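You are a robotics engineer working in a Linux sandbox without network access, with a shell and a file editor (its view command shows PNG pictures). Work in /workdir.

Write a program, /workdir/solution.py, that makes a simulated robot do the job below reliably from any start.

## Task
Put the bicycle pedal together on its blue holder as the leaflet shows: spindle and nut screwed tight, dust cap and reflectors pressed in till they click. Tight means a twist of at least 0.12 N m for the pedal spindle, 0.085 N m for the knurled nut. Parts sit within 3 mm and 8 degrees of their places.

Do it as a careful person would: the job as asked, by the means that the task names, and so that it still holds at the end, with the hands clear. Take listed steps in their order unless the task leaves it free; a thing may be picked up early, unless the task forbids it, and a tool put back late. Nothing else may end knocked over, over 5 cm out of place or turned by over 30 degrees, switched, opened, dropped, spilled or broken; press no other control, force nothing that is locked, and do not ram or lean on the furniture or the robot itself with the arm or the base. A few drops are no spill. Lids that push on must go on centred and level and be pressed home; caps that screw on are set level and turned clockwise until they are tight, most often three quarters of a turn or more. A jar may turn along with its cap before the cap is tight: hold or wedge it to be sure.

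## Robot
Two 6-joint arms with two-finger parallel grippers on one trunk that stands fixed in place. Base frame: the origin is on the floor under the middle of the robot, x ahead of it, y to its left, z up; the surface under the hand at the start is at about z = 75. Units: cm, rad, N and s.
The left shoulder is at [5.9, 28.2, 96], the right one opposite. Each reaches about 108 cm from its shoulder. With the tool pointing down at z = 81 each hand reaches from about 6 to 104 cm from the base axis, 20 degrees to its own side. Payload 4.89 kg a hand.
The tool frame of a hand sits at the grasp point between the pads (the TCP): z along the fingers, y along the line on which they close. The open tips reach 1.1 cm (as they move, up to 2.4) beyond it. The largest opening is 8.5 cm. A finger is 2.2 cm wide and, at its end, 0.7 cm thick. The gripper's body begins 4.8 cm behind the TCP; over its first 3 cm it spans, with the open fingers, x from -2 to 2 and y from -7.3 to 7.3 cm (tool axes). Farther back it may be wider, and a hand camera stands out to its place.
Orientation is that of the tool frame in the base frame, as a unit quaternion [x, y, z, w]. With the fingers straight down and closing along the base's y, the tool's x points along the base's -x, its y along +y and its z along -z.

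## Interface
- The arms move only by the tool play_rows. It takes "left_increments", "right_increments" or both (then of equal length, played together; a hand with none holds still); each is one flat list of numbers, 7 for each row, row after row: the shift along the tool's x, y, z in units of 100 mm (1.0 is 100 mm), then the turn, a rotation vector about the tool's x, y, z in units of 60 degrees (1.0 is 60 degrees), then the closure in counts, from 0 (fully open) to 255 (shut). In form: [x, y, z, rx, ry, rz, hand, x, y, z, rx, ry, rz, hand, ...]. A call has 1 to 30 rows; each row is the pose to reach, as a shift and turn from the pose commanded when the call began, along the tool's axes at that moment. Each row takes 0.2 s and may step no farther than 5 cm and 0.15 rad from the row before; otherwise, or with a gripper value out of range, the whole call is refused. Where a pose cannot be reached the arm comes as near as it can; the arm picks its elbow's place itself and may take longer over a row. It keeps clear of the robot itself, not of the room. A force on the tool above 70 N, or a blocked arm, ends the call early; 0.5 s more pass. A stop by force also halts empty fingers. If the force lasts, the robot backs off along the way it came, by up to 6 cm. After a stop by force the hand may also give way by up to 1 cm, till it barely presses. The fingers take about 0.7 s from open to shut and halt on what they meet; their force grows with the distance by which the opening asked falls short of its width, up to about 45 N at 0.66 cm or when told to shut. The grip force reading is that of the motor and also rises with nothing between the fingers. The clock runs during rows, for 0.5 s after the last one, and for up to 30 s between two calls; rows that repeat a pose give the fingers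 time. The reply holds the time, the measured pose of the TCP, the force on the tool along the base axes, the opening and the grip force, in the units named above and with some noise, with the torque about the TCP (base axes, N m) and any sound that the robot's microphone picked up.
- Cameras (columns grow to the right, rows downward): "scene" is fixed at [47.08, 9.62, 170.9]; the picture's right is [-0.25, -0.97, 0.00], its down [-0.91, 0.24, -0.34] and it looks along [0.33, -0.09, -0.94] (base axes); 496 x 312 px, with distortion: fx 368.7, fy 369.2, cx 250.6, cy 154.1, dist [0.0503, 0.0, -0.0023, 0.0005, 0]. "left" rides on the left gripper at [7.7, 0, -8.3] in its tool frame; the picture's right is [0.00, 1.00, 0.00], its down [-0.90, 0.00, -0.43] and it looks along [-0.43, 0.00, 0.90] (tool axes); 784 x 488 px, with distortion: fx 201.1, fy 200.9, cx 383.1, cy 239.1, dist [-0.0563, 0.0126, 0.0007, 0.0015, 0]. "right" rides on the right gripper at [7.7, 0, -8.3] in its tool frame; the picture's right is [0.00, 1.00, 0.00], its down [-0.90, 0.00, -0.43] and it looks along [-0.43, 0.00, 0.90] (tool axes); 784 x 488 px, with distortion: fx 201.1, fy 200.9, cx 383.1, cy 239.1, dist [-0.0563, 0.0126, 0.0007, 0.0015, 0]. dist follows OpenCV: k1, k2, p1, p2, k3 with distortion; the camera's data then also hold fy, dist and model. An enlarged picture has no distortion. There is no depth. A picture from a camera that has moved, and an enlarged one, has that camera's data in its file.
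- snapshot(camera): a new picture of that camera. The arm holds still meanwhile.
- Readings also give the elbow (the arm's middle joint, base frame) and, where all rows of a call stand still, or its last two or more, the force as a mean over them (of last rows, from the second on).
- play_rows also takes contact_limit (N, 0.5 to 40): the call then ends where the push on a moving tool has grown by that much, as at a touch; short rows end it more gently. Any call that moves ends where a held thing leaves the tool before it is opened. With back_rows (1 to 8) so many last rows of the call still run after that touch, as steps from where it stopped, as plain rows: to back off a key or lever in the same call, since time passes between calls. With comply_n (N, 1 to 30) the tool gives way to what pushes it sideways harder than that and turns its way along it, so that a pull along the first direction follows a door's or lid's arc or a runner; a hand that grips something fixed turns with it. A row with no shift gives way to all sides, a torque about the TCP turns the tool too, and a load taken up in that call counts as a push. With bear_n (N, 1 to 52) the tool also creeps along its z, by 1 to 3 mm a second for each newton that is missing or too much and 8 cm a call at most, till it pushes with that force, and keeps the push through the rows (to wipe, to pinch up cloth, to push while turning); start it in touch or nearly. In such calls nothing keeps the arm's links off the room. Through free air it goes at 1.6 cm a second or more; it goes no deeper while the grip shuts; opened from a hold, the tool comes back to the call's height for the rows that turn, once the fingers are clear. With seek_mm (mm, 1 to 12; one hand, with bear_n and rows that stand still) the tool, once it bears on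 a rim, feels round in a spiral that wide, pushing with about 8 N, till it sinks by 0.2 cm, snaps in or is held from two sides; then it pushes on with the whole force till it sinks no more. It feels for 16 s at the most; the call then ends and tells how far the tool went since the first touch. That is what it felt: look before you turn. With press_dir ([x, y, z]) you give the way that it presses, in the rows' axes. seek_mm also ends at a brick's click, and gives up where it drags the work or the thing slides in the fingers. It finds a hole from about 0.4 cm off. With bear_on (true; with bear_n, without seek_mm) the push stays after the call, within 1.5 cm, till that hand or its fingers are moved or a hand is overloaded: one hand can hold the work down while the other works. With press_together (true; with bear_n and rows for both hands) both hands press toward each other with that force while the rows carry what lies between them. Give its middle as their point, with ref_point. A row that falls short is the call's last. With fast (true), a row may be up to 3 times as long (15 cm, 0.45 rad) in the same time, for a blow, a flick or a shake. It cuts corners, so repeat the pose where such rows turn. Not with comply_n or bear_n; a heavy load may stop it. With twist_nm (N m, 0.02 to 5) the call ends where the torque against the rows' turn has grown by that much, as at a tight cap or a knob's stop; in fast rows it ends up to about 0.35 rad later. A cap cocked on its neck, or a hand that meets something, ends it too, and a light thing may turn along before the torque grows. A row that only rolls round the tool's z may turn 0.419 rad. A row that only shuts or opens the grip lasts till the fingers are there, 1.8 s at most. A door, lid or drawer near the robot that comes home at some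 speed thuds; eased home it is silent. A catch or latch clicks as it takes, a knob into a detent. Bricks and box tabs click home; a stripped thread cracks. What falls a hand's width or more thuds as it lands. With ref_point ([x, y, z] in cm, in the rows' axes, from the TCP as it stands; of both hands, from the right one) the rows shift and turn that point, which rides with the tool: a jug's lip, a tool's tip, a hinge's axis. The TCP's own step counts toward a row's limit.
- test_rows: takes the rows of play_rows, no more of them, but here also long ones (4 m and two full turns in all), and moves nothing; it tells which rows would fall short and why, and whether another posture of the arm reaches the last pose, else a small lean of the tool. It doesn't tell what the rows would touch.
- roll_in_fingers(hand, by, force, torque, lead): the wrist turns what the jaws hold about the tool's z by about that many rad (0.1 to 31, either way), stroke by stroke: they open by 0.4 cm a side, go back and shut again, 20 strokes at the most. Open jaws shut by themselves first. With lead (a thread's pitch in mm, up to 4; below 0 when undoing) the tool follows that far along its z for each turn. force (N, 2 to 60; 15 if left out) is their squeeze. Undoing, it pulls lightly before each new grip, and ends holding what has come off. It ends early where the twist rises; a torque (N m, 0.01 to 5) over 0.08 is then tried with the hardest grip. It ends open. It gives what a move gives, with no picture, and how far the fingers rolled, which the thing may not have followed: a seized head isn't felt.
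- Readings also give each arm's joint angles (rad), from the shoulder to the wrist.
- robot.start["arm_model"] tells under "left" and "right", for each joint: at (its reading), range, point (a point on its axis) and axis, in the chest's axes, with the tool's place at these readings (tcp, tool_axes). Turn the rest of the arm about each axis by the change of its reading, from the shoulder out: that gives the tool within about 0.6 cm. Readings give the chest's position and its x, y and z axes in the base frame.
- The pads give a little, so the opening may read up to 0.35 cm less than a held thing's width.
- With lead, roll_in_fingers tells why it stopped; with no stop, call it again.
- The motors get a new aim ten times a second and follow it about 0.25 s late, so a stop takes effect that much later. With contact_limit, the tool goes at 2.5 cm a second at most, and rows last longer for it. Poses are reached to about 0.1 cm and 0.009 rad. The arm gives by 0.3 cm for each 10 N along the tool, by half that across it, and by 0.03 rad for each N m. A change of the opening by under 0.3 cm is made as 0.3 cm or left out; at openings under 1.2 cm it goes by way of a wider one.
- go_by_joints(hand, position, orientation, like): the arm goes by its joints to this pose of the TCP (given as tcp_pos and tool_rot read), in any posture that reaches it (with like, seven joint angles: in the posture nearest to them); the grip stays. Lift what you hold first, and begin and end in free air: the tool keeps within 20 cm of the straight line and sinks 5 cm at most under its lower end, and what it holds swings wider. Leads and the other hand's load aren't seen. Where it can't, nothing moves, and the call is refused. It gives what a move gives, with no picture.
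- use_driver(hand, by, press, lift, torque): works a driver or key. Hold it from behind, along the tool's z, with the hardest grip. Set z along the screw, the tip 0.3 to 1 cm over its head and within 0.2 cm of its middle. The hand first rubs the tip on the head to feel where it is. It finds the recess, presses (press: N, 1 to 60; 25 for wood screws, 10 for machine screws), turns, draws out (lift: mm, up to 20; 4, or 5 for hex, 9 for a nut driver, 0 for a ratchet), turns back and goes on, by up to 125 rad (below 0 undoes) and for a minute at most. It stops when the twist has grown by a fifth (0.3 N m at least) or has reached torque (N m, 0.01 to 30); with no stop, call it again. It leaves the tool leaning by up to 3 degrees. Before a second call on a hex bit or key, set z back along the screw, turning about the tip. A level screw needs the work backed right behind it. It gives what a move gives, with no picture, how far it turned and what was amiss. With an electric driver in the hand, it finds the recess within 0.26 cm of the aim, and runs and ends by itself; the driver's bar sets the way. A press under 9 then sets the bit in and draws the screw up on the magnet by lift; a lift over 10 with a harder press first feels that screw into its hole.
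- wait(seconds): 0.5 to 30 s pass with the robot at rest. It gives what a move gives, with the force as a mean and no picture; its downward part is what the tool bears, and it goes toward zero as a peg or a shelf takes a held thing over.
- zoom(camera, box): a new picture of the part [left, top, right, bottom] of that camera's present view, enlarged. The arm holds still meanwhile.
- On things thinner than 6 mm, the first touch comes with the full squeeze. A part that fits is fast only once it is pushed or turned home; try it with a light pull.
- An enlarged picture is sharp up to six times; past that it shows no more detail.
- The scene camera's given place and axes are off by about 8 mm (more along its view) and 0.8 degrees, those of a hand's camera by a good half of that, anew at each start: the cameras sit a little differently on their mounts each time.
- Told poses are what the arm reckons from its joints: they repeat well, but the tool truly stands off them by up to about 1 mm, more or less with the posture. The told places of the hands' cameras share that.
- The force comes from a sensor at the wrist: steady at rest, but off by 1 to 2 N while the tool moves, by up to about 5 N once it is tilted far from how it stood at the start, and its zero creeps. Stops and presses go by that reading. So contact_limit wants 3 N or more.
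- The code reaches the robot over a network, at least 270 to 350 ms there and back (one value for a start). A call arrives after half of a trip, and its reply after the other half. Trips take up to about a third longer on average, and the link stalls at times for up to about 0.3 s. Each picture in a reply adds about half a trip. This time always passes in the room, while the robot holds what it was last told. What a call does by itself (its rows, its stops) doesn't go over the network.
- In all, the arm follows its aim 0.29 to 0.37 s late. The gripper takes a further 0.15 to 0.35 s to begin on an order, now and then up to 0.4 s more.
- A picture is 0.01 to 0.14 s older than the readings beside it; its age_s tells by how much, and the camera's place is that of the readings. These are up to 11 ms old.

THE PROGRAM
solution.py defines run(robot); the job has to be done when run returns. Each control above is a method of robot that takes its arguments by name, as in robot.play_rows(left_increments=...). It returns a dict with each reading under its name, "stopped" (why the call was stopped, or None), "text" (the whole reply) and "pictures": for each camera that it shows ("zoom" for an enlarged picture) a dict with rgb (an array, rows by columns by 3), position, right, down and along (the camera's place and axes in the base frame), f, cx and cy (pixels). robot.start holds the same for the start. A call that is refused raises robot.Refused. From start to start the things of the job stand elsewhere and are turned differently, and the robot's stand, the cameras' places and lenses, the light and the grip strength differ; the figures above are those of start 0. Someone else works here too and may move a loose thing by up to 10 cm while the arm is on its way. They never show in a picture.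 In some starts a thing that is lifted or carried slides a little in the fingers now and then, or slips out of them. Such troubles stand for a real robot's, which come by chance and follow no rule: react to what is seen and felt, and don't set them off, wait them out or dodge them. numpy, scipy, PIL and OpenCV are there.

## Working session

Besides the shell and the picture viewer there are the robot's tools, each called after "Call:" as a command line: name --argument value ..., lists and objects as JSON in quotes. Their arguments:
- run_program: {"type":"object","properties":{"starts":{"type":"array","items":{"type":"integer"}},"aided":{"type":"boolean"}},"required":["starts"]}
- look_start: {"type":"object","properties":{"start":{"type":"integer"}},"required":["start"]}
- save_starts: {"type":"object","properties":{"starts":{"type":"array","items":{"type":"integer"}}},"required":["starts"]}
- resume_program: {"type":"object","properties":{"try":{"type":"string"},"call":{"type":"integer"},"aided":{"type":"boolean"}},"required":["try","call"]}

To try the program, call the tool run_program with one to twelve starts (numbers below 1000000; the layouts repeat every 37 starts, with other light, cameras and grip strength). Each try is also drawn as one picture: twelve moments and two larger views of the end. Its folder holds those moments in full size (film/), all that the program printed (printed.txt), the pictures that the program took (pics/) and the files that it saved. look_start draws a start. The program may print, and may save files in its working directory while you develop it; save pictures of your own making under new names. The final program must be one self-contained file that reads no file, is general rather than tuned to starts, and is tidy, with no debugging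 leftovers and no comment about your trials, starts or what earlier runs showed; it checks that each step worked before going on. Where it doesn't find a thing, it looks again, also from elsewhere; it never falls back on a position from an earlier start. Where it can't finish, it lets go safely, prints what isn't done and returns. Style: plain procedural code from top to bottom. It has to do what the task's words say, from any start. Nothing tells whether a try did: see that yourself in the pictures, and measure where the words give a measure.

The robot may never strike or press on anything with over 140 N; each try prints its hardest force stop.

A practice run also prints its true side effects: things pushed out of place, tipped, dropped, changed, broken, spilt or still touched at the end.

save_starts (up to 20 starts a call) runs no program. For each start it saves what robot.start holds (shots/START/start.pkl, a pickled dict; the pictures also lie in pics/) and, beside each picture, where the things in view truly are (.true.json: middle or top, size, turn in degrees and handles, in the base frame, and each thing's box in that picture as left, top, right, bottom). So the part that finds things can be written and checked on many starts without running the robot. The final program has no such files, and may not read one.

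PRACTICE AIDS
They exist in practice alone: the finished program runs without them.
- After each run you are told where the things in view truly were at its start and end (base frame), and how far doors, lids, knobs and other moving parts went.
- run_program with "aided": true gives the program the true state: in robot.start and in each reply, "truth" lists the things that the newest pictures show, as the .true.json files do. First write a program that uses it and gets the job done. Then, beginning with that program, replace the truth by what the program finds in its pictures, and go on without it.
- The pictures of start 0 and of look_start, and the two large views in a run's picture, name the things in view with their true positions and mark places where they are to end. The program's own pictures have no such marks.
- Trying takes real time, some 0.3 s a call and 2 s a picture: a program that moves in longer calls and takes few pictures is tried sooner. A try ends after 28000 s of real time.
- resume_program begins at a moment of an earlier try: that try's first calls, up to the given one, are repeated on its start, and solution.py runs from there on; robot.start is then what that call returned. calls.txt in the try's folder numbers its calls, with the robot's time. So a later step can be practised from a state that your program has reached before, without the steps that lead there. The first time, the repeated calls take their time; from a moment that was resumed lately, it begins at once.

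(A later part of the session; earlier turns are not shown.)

```bash
cd /workdir; ls; ls src; wc -l src/*; cat build.sh; cat src/a_base.py
```

```text
__pycache__
build.sh
dev
mont.py
off.py
pics
pk.py
runs
shots
solution.py
src
start0
t1.py
t2.py
t3.py
tab.py
vw.py
a_base.py
b_plan.py
c_vision.py
d_steps.py
t_plan.py
x_truth.py
y_fake.py
  205 src/a_base.py
  234 src/b_plan.py
  260 src/c_vision.py
  477 src/d_steps.py
   29 src/t_plan.py
   45 src/x_truth.py
   93 src/y_fake.py
 1343 total
#!/bin/bash
cd /workdir/src
case $1 in
 fake) cat a_base.py b_plan.py d_steps.py x_truth.py y_fake.py > ../solution.py;;
 dev) cat a_base.py b_plan.py c_vision.py d_steps.py x_truth.py > ../solution.py;;
 final) cat a_base.py b_plan.py c_vision.py d_steps.py | grep -v '#DEV$' > ../solution.py;;
esac
python3 -m py_compile ../solution.py && wc -l ../solution.py
"""Puts the bicycle pedal together on its blue holder. Units: cm, N, N m and degrees."""
import cv2
import numpy as np
from scipy.ndimage import map_coordinates
from scipy.optimize import least_squares
from scipy.spatial.transform import Rotation


# ---------------------------------------------------------------- the kit

def prism(corners, z0, z1, colour):
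    return {'corners': np.array(corners, float), 'z': (z0, z1), 'colour': colour}


def block(x0, x1, y0, y1, z0, z1, colour):
    (x0, x1), (y0, y1) = sorted((x0, x1)), sorted((y0, y1))
    return prism([(x0, y0), (x1, y0), (x1, y1), (x0, y1)], z0, z1, colour)


def polygon(radius, sides):
    angles = np.arange(sides) * 2 * np.pi / sides
    return radius * np.c_[np.cos(angles), np.sin(angles)]


def tube(radius, bore, z0, z1, colour):
    return dict(prism(polygon(radius, 16), z0, z1, colour), radius=radius, bore=bore)


def blunt(piece):
    """A piece whose own edges are of no use in pictures."""
    return dict(piece, blunt=True)


def body_shape():
    shape = [tube(1.4, 0.97, 0, 6.1, 'black')]
    for s in (-1, 1):
        shape += [block(1.15 * s, 3.8 * s, -0.8, 0.8, 0.4, 1.2, 'black'),
                  block(1.15 * s, 3.8 * s, -0.8, 0.8, 4.9, 5.7, 'black'),
                  block(3.8 * s, 4.1 * s, -1.2, 1.2, 0.3, 5.78, 'steel'),
                  block(4.1 * s, 4.92 * s, 0.88, 1.2, 0.3, 4.8, 'steel'),
                  block(4.1 * s, 4.92 * s, -1.2, -0.88, 0.3, 4.8, 'steel'),
                  block(4.1 * s, 4.92 * s, -0.88, 0.88, 0.3, 0.8, 'steel')]
    return shape


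# Each shape stands on the origin of its own frame, with z up.
SHAPE = {
    'holder': [blunt(block(-3.97, 3.97, -5.47, 5.47, 0, 1.9, 'blue')), block(-3.96, 3.96, -5.46, 5.46, 1.9, 1.96, 'blue'),
               blunt(tube(1.69, 0.65, 1.9, 3.56, 'blue')), tube(1.7, 0, 3.56, 3.6, 'steel')],
    'spindle': [tube(0.7, 0, 0, 1.2, 'steel'), prism(polygon(1.155, 6), 1.2, 2.4, 'black'),
                tube(0.6, 0, 2.4, 3.6, 'steel'), tube(0.4, 0, 3.6, 10.45, 'steel')],
    'seal': [tube(1.15, 0.68, 0, 0.4, 'red')],
    'large bearing': [tube(1.1, 0.62, 0, 0.78, 'steel'), tube(0.986, 0.76, 0.7, 0.8, 'blue')],
    'sleeve': [tube(0.7, 0.45, 0, 5.0, 'yellow')],
    'body': body_shape(),
    'small bearing': [tube(0.9, 0.42, 0, 0.78, 'steel'), tube(0.793, 0.56, 0.7, 0.8, 'yellow')],
    'nut': [tube(0.84, 0.45, 0, 0.9, 'steel')],
    'cap': [tube(1.3, 0, 0, 1.72, 'black'), tube(1.08, 0, 1.72, 1.97, 'black')],
    'reflector': [block(-0.3, 0.3, -0.8, 0.8, 0, 5.0, 'orange')],
}
WIDTH = {'spindle': 0.8, 'seal': 2.3, 'large bearing': 2.2, 'sleeve': 1.4, 'body': 2.8,
         'small bearing': 1.8, 'nut': 1.7, 'cap': 2.6, 'reflector': 0.6}
# Height of each part's foot above the holder's foot once it is home.
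SEAT = {'spindle': 2.4, 'seal': 4.8, 'large bearing': 5.2, 'sleeve': 6.0, 'body': 5.3,
        'small bearing': 10.95, 'nut': 11.85, 'cap': 11.4, 'reflector': 6.1}
BOSS_TOP, SPINDLE_TOP, SLOT_OUT, PITCH = 3.6, 12.9, 4.45, 0.125
UP = np.array([0.0, 0.0, 1.0])

S = {}


class Trouble(Exception):
    """The job cannot go on."""


def kind(name):
    return name.rstrip(' 12')


def height(name):
    return max(piece['z'][1] for piece in SHAPE[kind(name)])


def spin(degrees, axis=UP):
    return Rotation.from_rotvec(np.radians(degrees) * np.asarray(axis, float)).as_matrix()


def heading(vector):
    return np.degrees(np.arctan2(vector[1], vector[0]))


def wrap(degrees, period=360):
    return (degrees + period / 2) % period - period / 2


def corners_of(piece):
    return np.array([[x, y, z] for x, y in piece['corners'] for z in piece['z']])


# ---------------------------------------------------------------- moving the arms

SIDE = {'left': 1, 'right': -1}


def call(control, **arguments):
    reply = getattr(S['robot'], control)(**arguments)
    if 'left_tcp_pos' in reply:
        S['reply'] = reply
    log_call(control, arguments, reply)  #DEV
    return reply


def tool_axes(az, tilt):
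    """Fingers down, leaning by tilt towards the heading az; they close along a level line."""
    a, t = np.radians(az), np.radians(tilt)
    ca, sa, ct, st = np.cos(a), np.sin(a), np.cos(t), np.sin(t)
    return np.array([[-ca * ct, -sa, ca * st], [-sa * ct, ca, sa * st], [-st, 0, -ct]])


def pose(hand):
    reply = S['reply']
    return np.array(reply[hand + '_tcp_pos'], float), Rotation.from_quat(reply[hand + '_tool_rot']).as_matrix()


def angles(hand):
    R = pose(hand)[1]
    return wrap(heading(R[:, 1]) - 90), np.degrees(np.arctan2(-R[2, 0], -R[2, 2]))


def opening(hand):
    return S['reply'][hand + '_grip_width']


def play(hand, rows, **options):
    """Plays rows of (shift in cm, rotation vector in rad), both in the tool's axes."""
    closure = float(np.clip(255 * (1 - S['gap'][hand] / 8.5), 0, 255))
    flat = [float(v) for shift, turn in rows for v in (*np.divide(shift, 10), *np.multiply(turn, 3 / np.pi), closure)]
    return call('play_rows', **{hand + '_increments': flat}, **options)


def jaws(hand, gap, rows=1):
    S['gap'][hand] = gap
    return play(hand, [(np.zeros(3), np.zeros(3))] * rows)


def go(hand, point, az, tilt, spot=(0, 0, 0), step=4.0, **options):
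    """Takes a spot of the tool along a straight line to a point; True if nothing stopped it."""
    while True:
        p0, R0 = pose(hand)
        az0, tilt0 = angles(hand)
        start = p0 + R0 @ spot
        way = np.asarray(point) - start
        swing = np.hypot(az - az0, tilt - tilt0)
        count = int(max(1, np.ceil((np.linalg.norm(way) + np.radians(swing) * np.linalg.norm(spot)) / step),
                        np.ceil(swing / 7)))
        askew = Rotation.from_matrix(tool_axes(az0, tilt0).T @ R0).as_rotvec()
        count = max(count, int(np.ceil(np.linalg.norm(askew) / 0.02)))
        rows = []
        for share in np.arange(1, min(count, 24) + 1) / count:
            R = tool_axes(az0 + share * (az - az0), tilt0 + share * (tilt - tilt0))
            R = R @ Rotation.from_rotvec((1 - share) * askew).as_matrix()
            rows.append((R0.T @ (start + share * way - R @ spot - p0), Rotation.from_matrix(R0.T @ R).as_rotvec()))
        reply = play(hand, rows, **options)
        if reply['stopped'] or 'out of reach' in reply['text']:
            return False
        if count <= 24:
            return True


def shift(hand, way, step=3.0, **options):
    """Shifts the tool without turning it; True if nothing stopped it."""
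    way = pose(hand)[1].T @ way
    count = int(np.clip(np.ceil(np.linalg.norm(way) / step), 1, 30))
    return not play(hand, [(way * i / count, np.zeros(3)) for i in range(1, count + 1)], **options)['stopped']


def rise(hand, z):
    """Straight up to z. After a push the arm first has to unbend, so this may take two goes."""
    for _ in range(3):
        if z - pose(hand)[0][2] > 0.3:
            shift(hand, UP * (z - pose(hand)[0][2]))


def bear(hand, force, rows=8, **options):
    down = [float(v) for v in pose(hand)[1].T @ -UP]
    return play(hand, [(np.zeros(3), np.zeros(3))] * rows, bear_n=force, press_dir=down, **options)


def turn(hand, centre, degrees, lead=0.0, rest=0, step=20, **options):
    """Turns the tool about the upright line through centre; it rises by lead for each turn to the left."""
    p, R = pose(hand)
    axis = R.T @ UP
    count = int(np.ceil(abs(degrees) / (step if axis[2] < -0.9999 else min(step, 8))))
    rows = [(axis * lead * a / 360, axis * np.radians(a)) for a in np.arange(1, count + 1) * degrees / count]
    if 'bear_n' in options:
        options['press_dir'] = [float(v) for v in -axis]
    point = [float(v) for v in R.T @ ([centre[0], centre[1], p[2]] - p)]
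    return play(hand, (rows + rows[-1:] * rest)[:30], ref_point=point, **options)


def twist_on(hand, centre):
    """The twist that the hand feels about the upright line through centre."""
    arm = (pose(hand)[0] - centre) / 100
    force = S['reply'][hand + '_force']
    return S['reply'][hand + '_moment'][2] + arm[0] * force[1] - arm[1] * force[0]
```

```bash
cd /workdir; cat src/b_plan.py; cat src/c_vision.py
```

```text
# ---------------------------------------------------------------- reach and room

CELL = 0.25
AZIMUTHS = np.arange(-150, 151, 10.0)
TILTS = (0, 3, 6, 10, 15, 20, 25, 30, 35, 40, 45, 50)


def slack(hand, p, R):
    """How much further the arm could stretch in this pose; below 0 it is out of reach."""
    wrist = p - 24.2 * R[:, 2] - [6, 42 * SIDE[hand], 96]
    swing = np.arctan2(wrist[1], wrist[0]) + SIDE[hand] * np.arcsin(13.4 / max(np.hypot(*wrist[:2]), 14))
    across = np.array([-np.sin(swing), np.cos(swing), 0])
    link = np.cross(R[:, 2], across)
    if np.linalg.norm(link) < 0.4:
        return -9.0
    link /= np.linalg.norm(link)
    if abs(np.arctan2(link @ R[:, 1], -link @ R[:, 0])) > 2.95:
        return -9.0
    wrist -= 10 * link
    return 80.8 - np.linalg.norm(wrist - across * (wrist @ across))


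def tip_reach(gap):
    """How far the fingertips reach beyond the TCP at this opening."""
    return np.sqrt(5.7 ** 2 - (gap / 2 - 0.6) ** 2) - 3.3


def gripper_shape(gap):
    y, tip = gap / 2, tip_reach(gap)
    shape = [block(-2, 2, -3.8, 3.8, -7.8, -4.8, 'robot'), block(-3.8, 3.8, -3.8, 3.8, -18, -7.8, 'robot'),
             block(-5.4, -3.2, -1.6, 1.6, -12.3, -8.2, 'robot')]
    for s in (-1, 1):
        shape += [block(-1.1, 1.1, y * s, (y + 0.72) * s, tip - 3.75, tip, 'robot'),
                  block(-0.9, 0.9, (y + 0.7) * s, (y + 1.3) * s, tip - 4.7, tip - 0.65, 'robot'),
                  block(-1.8, 1.8, y * s, min(y + 3.6, 7.3) * s, tip - 6.2, tip - 4.3, 'robot'),
                  block(-1.8, 1.8, y * s, min(y + 4.9, 7.3) * s, -5.5, tip - 6.2, 'robot'),
                  block(-2, 2, 3 * s, 7.2 * s, -10, -5.5, 'robot')]
    return shape + [block(3.8, 10, -1.6, 1.6, -12, -8.2, 'robot')]


def gripper_points(gap):
    """Points all over the gripper and its camera, in the tool's frame."""
    key = round(gap, 1)
    if key not in S['hulls']:
        points = []
        for piece in gripper_shape(key):
            low, high = corners_of(piece).min(0), corners_of(piece).max(0)
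            spacing = 0.5 if high[2] > 0 else 1.0
            ticks = [np.linspace(a, b, int(np.ceil((b - a) / spacing)) + 1) for a, b in zip(low, high)]
            grid = np.stack(np.meshgrid(*ticks), -1).reshape(-1, 3)
            points.append(grid[((grid == low) | (grid == high)).any(1)])
        S['hulls'][key] = np.vstack(points)
    return S['hulls'][key]


def placed(name):
    """Where a part is that has been fitted on the holder."""
    p, Q = S['holder']
    offset, axes = S['fitted'][name]
    return p + Q @ offset, Q @ axes


def scenery(without=()):
    """Everything known on the board, as (shape, place, axes)."""
    things = [(SHAPE['holder'], *S['holder'])] + S['fixtures']
    things += [(SHAPE[kind(n)], *placed(n)) for n in S['fitted'] if n not in without]
    return things + [(SHAPE[kind(n)], *where) for n, where in S['loose'].items() if n not in without]


def relief(without=()):
    """Height maps of the board and what stands on it, widened by a narrow and by a roomy margin."""
    p, Q = S['holder']
    origin = p[:2] - [45, 70]
    cells = np.stack(np.meshgrid(np.arange(0, 90, CELL), np.arange(0, 140, CELL)), -1) + origin
    local = (cells - p[:2]) @ Q[:2, :2]
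    heights = np.where((np.abs(local) < [16.6, 41.1]).all(-1), p[2], p[2] - 1.2)
    leaflet = np.minimum(p[2] + 2.2 * (local[..., 0] - 18.5), p[2] + 27)
    heights = np.maximum(heights, leaflet).astype(np.float32)
    for shape, place, axes in scenery(without):
        for piece in shape:
            corners = corners_of(piece) @ axes.T + place
            mask = np.zeros(heights.shape, np.uint8)
            cv2.fillConvexPoly(mask, cv2.convexHull(np.rint((corners[:, :2] - origin) / CELL).astype(np.int32)), 1)
            heights[mask > 0] = np.maximum(heights[mask > 0], corners[:, 2].max())
    discs = [cv2.getStructuringElement(cv2.MORPH_ELLIPSE, (n, n)) for n in (3, 9)]
    return origin, [cv2.dilate(heights, disc) for disc in discs]


def crowding(land, p, R, gap):
    """0 where the gripper can come straight down to this pose with room to spare, more if it is tight."""
    origin, (narrow, roomy) = land
    points = gripper_points(gap) @ R.T + p
    column, row = np.clip(np.rint((points[:, :2] - origin) / CELL).astype(int), 0, np.array(narrow.shape[::-1]) - 1).T
    if (points[:, 2] - narrow[row, column]).min() < 0.1:
        return np.inf
    upper = gripper_points(gap)[:, 2] < -1.5
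    return 12.0 * ((points[:, 2] - roomy[row, column] - 0.8 * upper).min() < 0.1)


def top_of_all(without=()):
    return max((corners_of(piece) @ Q[2] + p[2]).max() for shape, p, Q in scenery(without) for piece in shape)


def travel_height(R, hanging=0.0, without=()):
    """TCP height at which the gripper and what hangs from it pass over everything."""
    return top_of_all(without) + 1.2 + max(hanging, -(gripper_points(3.0) @ R[2]).min())


def pose_cost(hand, land, p, R, gap, z_high):
    """What it costs to come down from z_high to this pose; infinite if that cannot be done."""
    spare = min(slack(hand, p, R), slack(hand, np.r_[p[:2], max(z_high, p[2])], R) + 0.3)
    if spare < 0:
        return np.inf
    return 4 * max(0.0, 1.2 - spare) + crowding(land, p, R, gap)


def best_stance(point, spot, gap, tilts, azimuths=AZIMUTHS, without=(), hands=SIDE):
    """The hand and lean with which a spot of the tool is best brought to a point."""
    land, best = relief(without), (np.inf,)
    for tilt in tilts:
        z_high = travel_height(tool_axes(0, tilt))
        for hand in hands:
            for az in azimuths:
                cost = abs(tilt - tilts[0]) + 0.02 * abs(az) + 2 * (hand != S['busy'])
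                if cost < best[0]:
                    R = tool_axes(az, tilt)
                    cost += pose_cost(hand, land, point - R @ spot(tilt), R, gap, z_high)
                    best = min(best, (cost, hand, az, tilt), key=lambda option: option[0])
    return best[1:] if np.isfinite(best[0]) else None


# For each part: the height of the grasp above its foot, that point's place along the fingers,
# and the least lean with which the spindle's tip stays clear of the palm.
GRASP = {'spindle': (9.0, 0.9, 0), 'seal': (0.2, 1.9, 25), 'large bearing': (0.4, 1.9, 20), 'sleeve': (4.0, 1.2, 0),
         'body': (5.1, 1.4, 0), 'small bearing': (0.45, 2.0, 0), 'nut': (0.5, 2.0, 0), 'cap': (1.25, 1.8, 0),
         'reflector': (4.3, 1.8, 0)}
# Height of the foot at which the hand lets a part go, where that is above its seat.
LET_GO = {'spindle': 3.1, 'small bearing': 12.0, 'nut': 12.5, 'reflector': 7.8}


def goal_of(name):
    """Where a part belongs."""
    p, Q = S['holder']
    if kind(name) != 'reflector':
        return p + UP * SEAT[name], Q @ spin(90)
    hub, Q = placed('body')
    return np.r_[hub[:2], p[2] + SEAT['reflector']] + Q[:, 0] * SLOT_OUT * S['slots'][0], Q


def arrival(hand, name, foot, axes, gap, land):
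    """The best way, as (cost, az, tilt), to set a part on its place, given how it sits in the tool's frame."""
    tilt = np.degrees(np.arctan2(-axes[0, 2], -axes[2, 2]))
    if tilt < GRASP[kind(name)][2] - 4:
        return np.inf, 0, 0
    p, Q = goal_of(name)
    p[2] = S['holder'][0][2] + LET_GO.get(kind(name), SEAT[kind(name)])
    level = tool_axes(0, tilt)
    z_high = travel_height(level, -(level @ foot)[2], [name])
    ends = AZIMUTHS
    if kind(name) in ('body', 'reflector'):
        ends = wrap(heading(Q[:, 0]) - heading(level @ axes[:, 0]) + np.array([0, 180]))
    costs = {}
    for az in ends[np.abs(ends) <= 150]:
        R = tool_axes(az, tilt)
        costs[az] = pose_cost(hand, land, p - R @ foot, R, gap, z_high) + 0.02 * abs(az)
    if name in ('spindle', 'large bearing', 'small bearing', 'nut'):
        costs = {az: max(costs.get(az - a, np.inf) for a in range(0, 61, 10)) for az in costs}
    az = min(costs, key=costs.get)
    return costs[az], az, tilt


def tower_relief(name):
    """The height maps for fitting a part; what it is threaded onto or slid into is left out."""
    close = {'nut': ['spindle', 'small bearing'], 'cap': ['spindle', 'nut'], 'small bearing': ['spindle'],
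             'reflector': ['body']}
    return relief([name, *close.get(kind(name), S['fitted'])])


def grasps(name):
    """Ways to take a part, as (cost, az, tilt, point on the part, spot of the tool, open gap)."""
    p, Q = S['loose'][name]
    up, along, least_tilt = GRASP[kind(name)]
    if kind(name) == 'body':
        ways = [(0.2 * abs(a), heading(Q[:, 0]) + a + b) for a in range(-30, 31, 10) for b in (0, 180)]
    elif kind(name) == 'reflector':
        ways = [(0, heading(Q[:, 1]) + b) for b in (0, 180)]
    else:
        ways = [(0, az) for az in AZIMUTHS]
    return sorted(((cost + extra + tilt + 0.02 * abs(wrap(az)), wrap(az), tilt, p + Q[:, 2] * up, np.array([0, 0, along]),
                    WIDTH[kind(name)] + spare)
                   for tilt in TILTS if tilt >= least_tilt for cost, az in ways if abs(wrap(az)) <= 150
                   for extra, spare in ((0, 1.2), (8, 0.6))), key=lambda grasp: grasp[0])


def plan_carry(name):
    """Chooses the hand and the grasp with which a part can be taken and brought to its place."""
    p, Q = S['loose'][name]
    here, there = relief([name]), tower_relief(name)
    best, arrivals = (np.inf, None), {}
    for cost, az, tilt, point, spot, gap in grasps(name):
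        if cost >= best[0]:
            break
        R = tool_axes(az, tilt)
        tcp = point - R @ spot
        z_high = travel_height(R, tcp[2] - p[2], [name])
        for hand in SIDE:
            total = cost + 2 * (hand != S['busy']) + pose_cost(hand, here, tcp, R, gap, z_high)
            if total < best[0]:
                key = hand, tilt, gap, az if kind(name) in ('body', 'reflector') else 0
                if key not in arrivals:
                    arrivals[key] = arrival(hand, name, R.T @ (p - tcp), R.T @ Q, gap, there)[0]
                if total + arrivals[key] < best[0]:
                    best = total + arrivals[key], (hand, az, tilt, Q.T @ (point - p), spot, gap)
    return best[1]


def plan_strokes(point, spot, gap, tilts, without):
    """The hand, the lean and the widest sweep of headings for turning something about an upright line."""
    land, best = relief(without), (-np.inf, None)
    for hand in SIDE:
        for tilt in tilts:
            run = []
            for az in AZIMUTHS:
                R = tool_axes(az, tilt)
                p = point - R @ spot(tilt)
                free = np.isfinite(pose_cost(hand, land, p, R, gap, p[2] + 2))
                run = run + [az] if free else []
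                if len(run) > 3:
                    worth = min(len(run), 25) - 0.2 * tilt + 2 * (hand == S['busy'])
                    if worth > best[0]:
                        best = worth, (hand, tilt, run[-1], run[max(0, len(run) - 25)])
    return best[1]


# ---------------------------------------------------------------- pictures

LENS = np.array([7.69, 0, -8.365])
LENS_AXES = np.array([[0, 1, 0], [-0.9026, 0, -0.4305], [-0.4305, 0, 0.9026]]).T
CHANNEL = {'blue': 0, 'red': 1, 'yellow': 2, 'orange': 2, 'black': 3}


def look(hand, point, radius):
    """An enlarged picture of what lies within a radius of a point."""
    p, R = pose(hand)
    x, y, depth = (point - p - R @ LENS) @ R @ LENS_AXES
    x, y = x / depth, y / depth
    square = min(x * x + y * y, 4.0)
    f = 201 * (1 - 0.0563 * square + 0.0126 * square ** 2)
    half = np.array([392, 244]) / np.clip(244 * depth / (201 * radius * np.hypot(1, y)), 1, 6)
    middle = np.clip([383 + f * x, 239 + f * y], half, [784, 488] - half)
    picture = call('zoom', camera=hand, box=[int(round(v)) for v in (*(middle - half), *(middle + half))])
    keep(hand, picture['pictures']['zoom'])  #DEV
    return view_of(hand, picture['pictures']['zoom'])


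def view_of(hand, picture):
    """A picture with its camera, the gripper in it, and maps of how blue, red, yellow and bright it is."""
    rgb = cv2.GaussianBlur(picture['rgb'].astype(np.float32), (0, 0), 0.8)
    r, g, b = rgb[..., 0], rgb[..., 1], rgb[..., 2]
    maps = [((b - r) / (b + r + 12) - 0.08) / 0.3, ((r - g) / (r + g + 12) - 0.2) / 0.3,
            ((r - b) / (r + b + 12) - 0.33) / 0.3]
    maps = np.dstack([np.clip(m, 0, 1) for m in maps] + [np.log(rgb.max(-1) + 12) / 0.55])
    return {'hand': hand, 'rgb': rgb, 'maps': maps, 'f': picture['f'], 'middle': np.array([picture['cx'], picture['cy']]),
            'told': (np.array(picture['position']), np.array([picture[k] for k in ('right', 'down', 'along')]).T),
            'gripper': (gripper_shape(max(opening(hand), 0))[:-1], *pose(hand))}


def camera_of(view, mount=None):
    mount = S['mount'][view['hand']] if mount is None else mount
    eye, axes = view['told']
    return eye + axes @ mount[:3], axes @ Rotation.from_rotvec(mount[3:]).as_matrix()


def project(view, points, mount=None):
    eye, axes = camera_of(view, mount)
    q = (points - eye) @ axes
    return view['f'] * q[..., :2] / np.maximum(q[..., 2:], 0.5) + view['middle']


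def pixel_size(view, point):
    eye, axes = camera_of(view)
    return (point - eye) @ axes[:, 2] / view['f']


def inside(view, pixels, border=0):
    return ((pixels >= border) & (pixels < np.array(view['rgb'].shape[1::-1]) - 1 - border)).all(-1)


# ---------------------------------------------------------------- what a shape should look like

def circle_span(radius, origin, rays):
    a, b = (rays[:, :2] ** 2).sum(1) + 1e-12, rays[:, :2] @ origin[:2]
    square = b * b - a * (origin[:2] @ origin[:2] - radius ** 2)
    root = np.sqrt(np.maximum(square, 0))
    return np.where(square > 0, (-b - root) / a, np.inf), np.where(square > 0, (-b + root) / a, -np.inf)


def hit_distance(piece, origin, rays):
    """How far each ray goes till it meets the piece."""
    low, high = (np.array(piece['z'])[:, None] - origin[2]) / (rays[:, 2] + 1e-12)
    near, far = np.minimum(low, high), np.maximum(low, high)
    if 'radius' in piece:
        enter, leave = circle_span(piece['radius'], origin, rays)
        near, far = np.maximum(near, enter), np.minimum(far, leave)
        enter, leave = circle_span(piece['bore'], origin, rays)
        near = np.where((enter < near) & (near < leave), leave, near)
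    else:
        corners = piece['corners']
        outward = (np.roll(corners, -1, 0) - corners)[:, ::-1] * [1, -1]
        slope = rays[:, :2] @ outward.T + 1e-12
        crossing = ((corners - origin[:2]) * outward).sum(1) / slope
        near = np.maximum(near, np.where(slope < 0, crossing, -np.inf).max(1))
        far = np.minimum(far, np.where(slope > 0, crossing, np.inf).min(1))
    return np.where((0 < near) & (near < far), near, np.inf)


def edge_points(piece, eye, spacing):
    """Points along the edges of a piece, and along its outline as seen from the eye, with their directions."""
    z0, z1 = piece['z']
    lines, parts = [], []
    if 'radius' in piece:
        for radius in (piece['radius'], piece['bore']):
            around = polygon(1, max(12, int(2 * np.pi * radius / spacing)))
            for z in (z0, z1) if radius else ():
                parts.append(np.c_[radius * around, np.full(len(around), z), -around[:, 1], around[:, 0], 0 * around[:, 0]])
        if np.hypot(*eye[:2]) > piece['radius']:
            for side in (-1, 1):
                a = np.arctan2(eye[1], eye[0]) + side * np.arccos(piece['radius'] / np.hypot(*eye[:2]))
                lines.append([[piece['radius'] * np.cos(a), piece['radius'] * np.sin(a), z] for z in (z0, z1)])
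    else:
        for a, b in zip(piece['corners'], np.roll(piece['corners'], -1, 0)):
            lines += [[[*a, z0], [*a, z1]], [[*a, z0], [*b, z0]], [[*a, z1], [*b, z1]]]
    for a, b in np.array(lines):
        length = np.linalg.norm(b - a)
        count = int(round(length / spacing))
        shares = (np.arange(count) + 0.5) / max(count, 1)
        parts.append(np.c_[a + np.outer(shares, b - a), np.tile((b - a) / length, (count, 1))])
    return np.vstack(parts)


def outline(view, things, others, spacing):
    """The visible edges of some things: points, normals in the picture, and the contrast expected at each."""
    eye, axes = camera_of(view)
    points, ways = [], []
    for shape, p, Q in things:
        local = np.vstack([edge_points(piece, (eye - p) @ Q, spacing) for piece in shape if 'blunt' not in piece])
        points.append(local[:, :3] @ Q.T + p)
        ways.append(local[:, 3:] @ Q.T)
    points, ways = np.vstack(points), np.vstack(ways)
    pixels = project(view, points)
    normals = (project(view, points + 0.01 * ways) - pixels)[:, ::-1] * [1, -1]
    normals /= np.linalg.norm(normals, axis=1, keepdims=True) + 1e-12
    probes = np.vstack([pixels, pixels - normals, pixels + normals])
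    rays = np.c_[(probes - view['middle']) / view['f'], np.ones(len(probes))] @ axes.T
    depth, channel = np.full(len(rays), np.inf), np.full(len(rays), 4)
    for shape, p, Q in things + others:
        for piece in shape:
            distance = hit_distance(piece, (eye - p) @ Q, rays @ Q)
            channel[distance < depth] = CHANNEL.get(piece['colour'], 4)
            depth = np.minimum(depth, distance)
    seen = inside(view, pixels, 4) & (depth[:len(points)] > (points - eye) @ axes[:, 2] - 0.03)
    _, before, after = channel.reshape(3, -1)
    sign = np.sign(after - before)
    channel = np.where(sign == 0, 3, np.minimum(before, after))
    sign = np.where(channel == 3, -sign, sign)
    weight = np.where(sign == 0, np.array([0, 0.25, 0.25, 0.25, 0.6])[before], 1.0)
    seen &= weight > 0
    return {'points': points[seen], 'normals': normals[seen], 'channel': channel[seen], 'sign': sign[seen],
            'weight': weight[seen]}


def blurred(view, blur):
    blur = max(1, int(round(blur)))
    if blur not in view:
        view[blur] = cv2.GaussianBlur(view['maps'], (0, 0), 0.6 * blur) if blur > 1 else view['maps']
    return view[blur], blur


def contrast(view, edges, pixels, blur):
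    """How well the picture shows the expected contrast across each edge point at these pixels, from -1 to 1."""
    maps, blur = blurred(view, blur)
    sides = []
    for side in (-1, 1):
        spots = np.rint(pixels + side * (blur + 0.5) * edges['normals']).astype(int)
        sides.append(maps[np.clip(spots[..., 1], 0, maps.shape[0] - 1), np.clip(spots[..., 0], 0, maps.shape[1] - 1),
                          edges['channel']])
    step = sides[0] - sides[1]
    return np.clip(np.where(edges['sign'] == 0, np.abs(step), step * edges['sign']), -1, 1)


def agreement(view, edges, points, blur):
    """The mean contrast along the edges, were they at these points."""
    return contrast(view, edges, project(view, points), blur) @ edges['weight'] / (edges['weight'].sum() + 3)


def matches(view, edges, reach):
    """For each edge point the pixel on its normal where the picture's edge lies, and how clear that is."""
    pixels = project(view, edges['points'])
    offsets = np.arange(-reach - 1.5, reach + 1.6, 0.5)
    spots = pixels + offsets[:, None, None] * edges['normals']
    values = map_coordinates(view['maps'], [spots[..., 1], spots[..., 0], np.broadcast_to(edges['channel'], spots.shape[:2])],
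                             order=1, mode='nearest')
    step = values[:-6] - values[6:]
    step = np.where(edges['sign'] == 0, np.abs(step), step * edges['sign'])
    offsets = offsets[3:-3, None]
    peak = (step * (1 - 0.5 * (offsets / reach) ** 2)).argmax(0)
    near = np.maximum(step, 0) ** 3 * (np.abs(offsets - offsets[peak, 0]) <= 1.5)
    shift_by = (near * offsets).sum(0) / (near.sum(0) + 1e-9)
    clear = np.clip(2 * step[peak, np.arange(len(peak))] - 0.1, 0, 1) * edges['weight']
    return pixels + shift_by[:, None] * edges['normals'], clear


# ---------------------------------------------------------------- fitting shapes to pictures

def displace(points, pivot, frame, change):
    """Points moved by changes of (x, y, z in cm; turns about x, y, z in degrees) in a frame through a pivot."""
    change = np.atleast_2d(change)
    turns = Rotation.from_rotvec(np.radians(change[:, 3:]) @ frame.T).as_matrix()
    return (points - pivot) @ turns.transpose(0, 2, 1) + (pivot + change[:, :3] @ frame.T)[:, None]


def fit(view, things, others, pivot, leeway, frame=np.eye(3)):
    """Moves things, as one and within a leeway, till their edges lie on the picture's.

    Gives their new places and a score from 0 (not there) to about 1.
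    """
    leeway = np.array(leeway, float)
    free = leeway > 0
    pixel = pixel_size(view, pivot)
    size = max(np.linalg.norm(corners_of(piece) @ Q.T + p - pivot, axis=1).max() for shape, p, Q in things for piece in shape)
    unit = np.r_[np.full(3, pixel), np.full(3, np.degrees(pixel / size))]

    def apply(change):
        origin_and_axes = [displace(np.vstack([p, p + Q.T]), pivot, frame, change)[0] for _, p, Q in things]
        return [(thing[0], rows[0], (rows[1:] - rows[0]).T) for thing, rows in zip(things, origin_and_axes)]

    span = leeway / unit
    while span.max() > 3:
        blur = 2.0
        while np.prod(2 * np.ceil(span / (1.5 * blur)) + 1) > 4000:
            blur *= 1.2
        edges = outline(view, things, others, max(0.04 * size, 6 * pixel))
        if len(edges['points']) < 12:
            return [thing[1:] for thing in things], 0.0
        ticks = [np.linspace(-s, s, 2 * int(np.ceil(s / (1.5 * blur))) + 1) for s in span]
        changes = np.stack(np.meshgrid(*ticks), -1).reshape(-1, 6) * unit
        scores = agreement(view, edges, displace(edges['points'], pivot, frame, changes), blur)
        best = changes[np.argmax(scores - 0.01 * ((changes[:, free] / leeway[free]) ** 2).sum(1))]
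        things, pivot = apply(best), pivot + frame @ best[:3]
        span = np.minimum(span, 2.5 * blur) * (blur > 2)
    for reach in (4, 3, 2):
        edges = outline(view, things, others, max(0.015 * size, 4 * pixel))
        if len(edges['points']) < 12:
            return [thing[1:] for thing in things], 0.0
        targets, clear = matches(view, edges, reach)
        moved_to = project(view, displace(edges['points'], pivot, frame, np.vstack([np.zeros(6), np.diag(unit)[free]])))
        misses = ((targets - moved_to[0]) * edges['normals']).sum(1)
        slopes = ((moved_to[1:] - moved_to[0]) * edges['normals']).sum(2).T
        amounts = np.zeros(free.sum())
        for _ in range(5):
            weights = clear / (1 + ((misses - slopes @ amounts) / (0.4 * reach)) ** 2)
            amounts = np.linalg.solve(slopes.T * weights @ slopes + 0.1 * np.eye(free.sum()), slopes.T * weights @ misses)
        change = amounts @ np.diag(unit)[free]
        things, pivot = apply(change), pivot + frame @ change[:3]
    edges = outline(view, things, others, max(0.015 * size, 4 * pixel))
    return [thing[1:] for thing in things], agreement(view, edges, edges['points'], max(1, 0.03 / pixel))


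def calibrate(hand, views):
    """Finds how the hand's camera really sits, and where the holder is, from views of the holder."""
    for leeway in ((1.5, 1.5, 1.5, 0, 0, 6), (0.2, 0.2, 0.2, 0, 0, 1), (0.05, 0.05, 0, 0, 0, 0)):
        p, Q = S['holder']
        pairs = []
        for view in views:
            (where,), score = fit(view, [(SHAPE['holder'], p, Q)], [view['gripper']], p + UP * 2, leeway)
            if score > 0.4:
                edges = outline(view, [(SHAPE['holder'], *where)], [view['gripper']], 0.15)
                targets, clear = matches(view, edges, 2)
                local = (edges['points'] - where[0]) @ where[1]
                pairs.append((view, local, targets, edges['normals'] * (clear * (1 + (local[:, 2] > 3)))[:, None]))
        if len(pairs) < 4:
            return False

        def misses(x):
            each = [((project(view, local @ spin(x[9]).T + x[6:9], x[:6]) - targets) * normals).sum(1)
                    for view, local, targets, normals in pairs]
            return np.concatenate(each + [3 * x[:3], 200 * x[3:6]])

        x = least_squares(misses, np.r_[S['mount'][hand], p, heading(Q[:, 0])], loss='soft_l1', x_scale='jac').x
        S['mount'][hand], S['holder'] = x[:6], (x[6:9], spin(x[9]))
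    note('calibrated', hand, len(pairs), x[:3], np.degrees(x[3:6]), x[6:], round(np.std(misses(x)), 2))  #DEV
    return True
```

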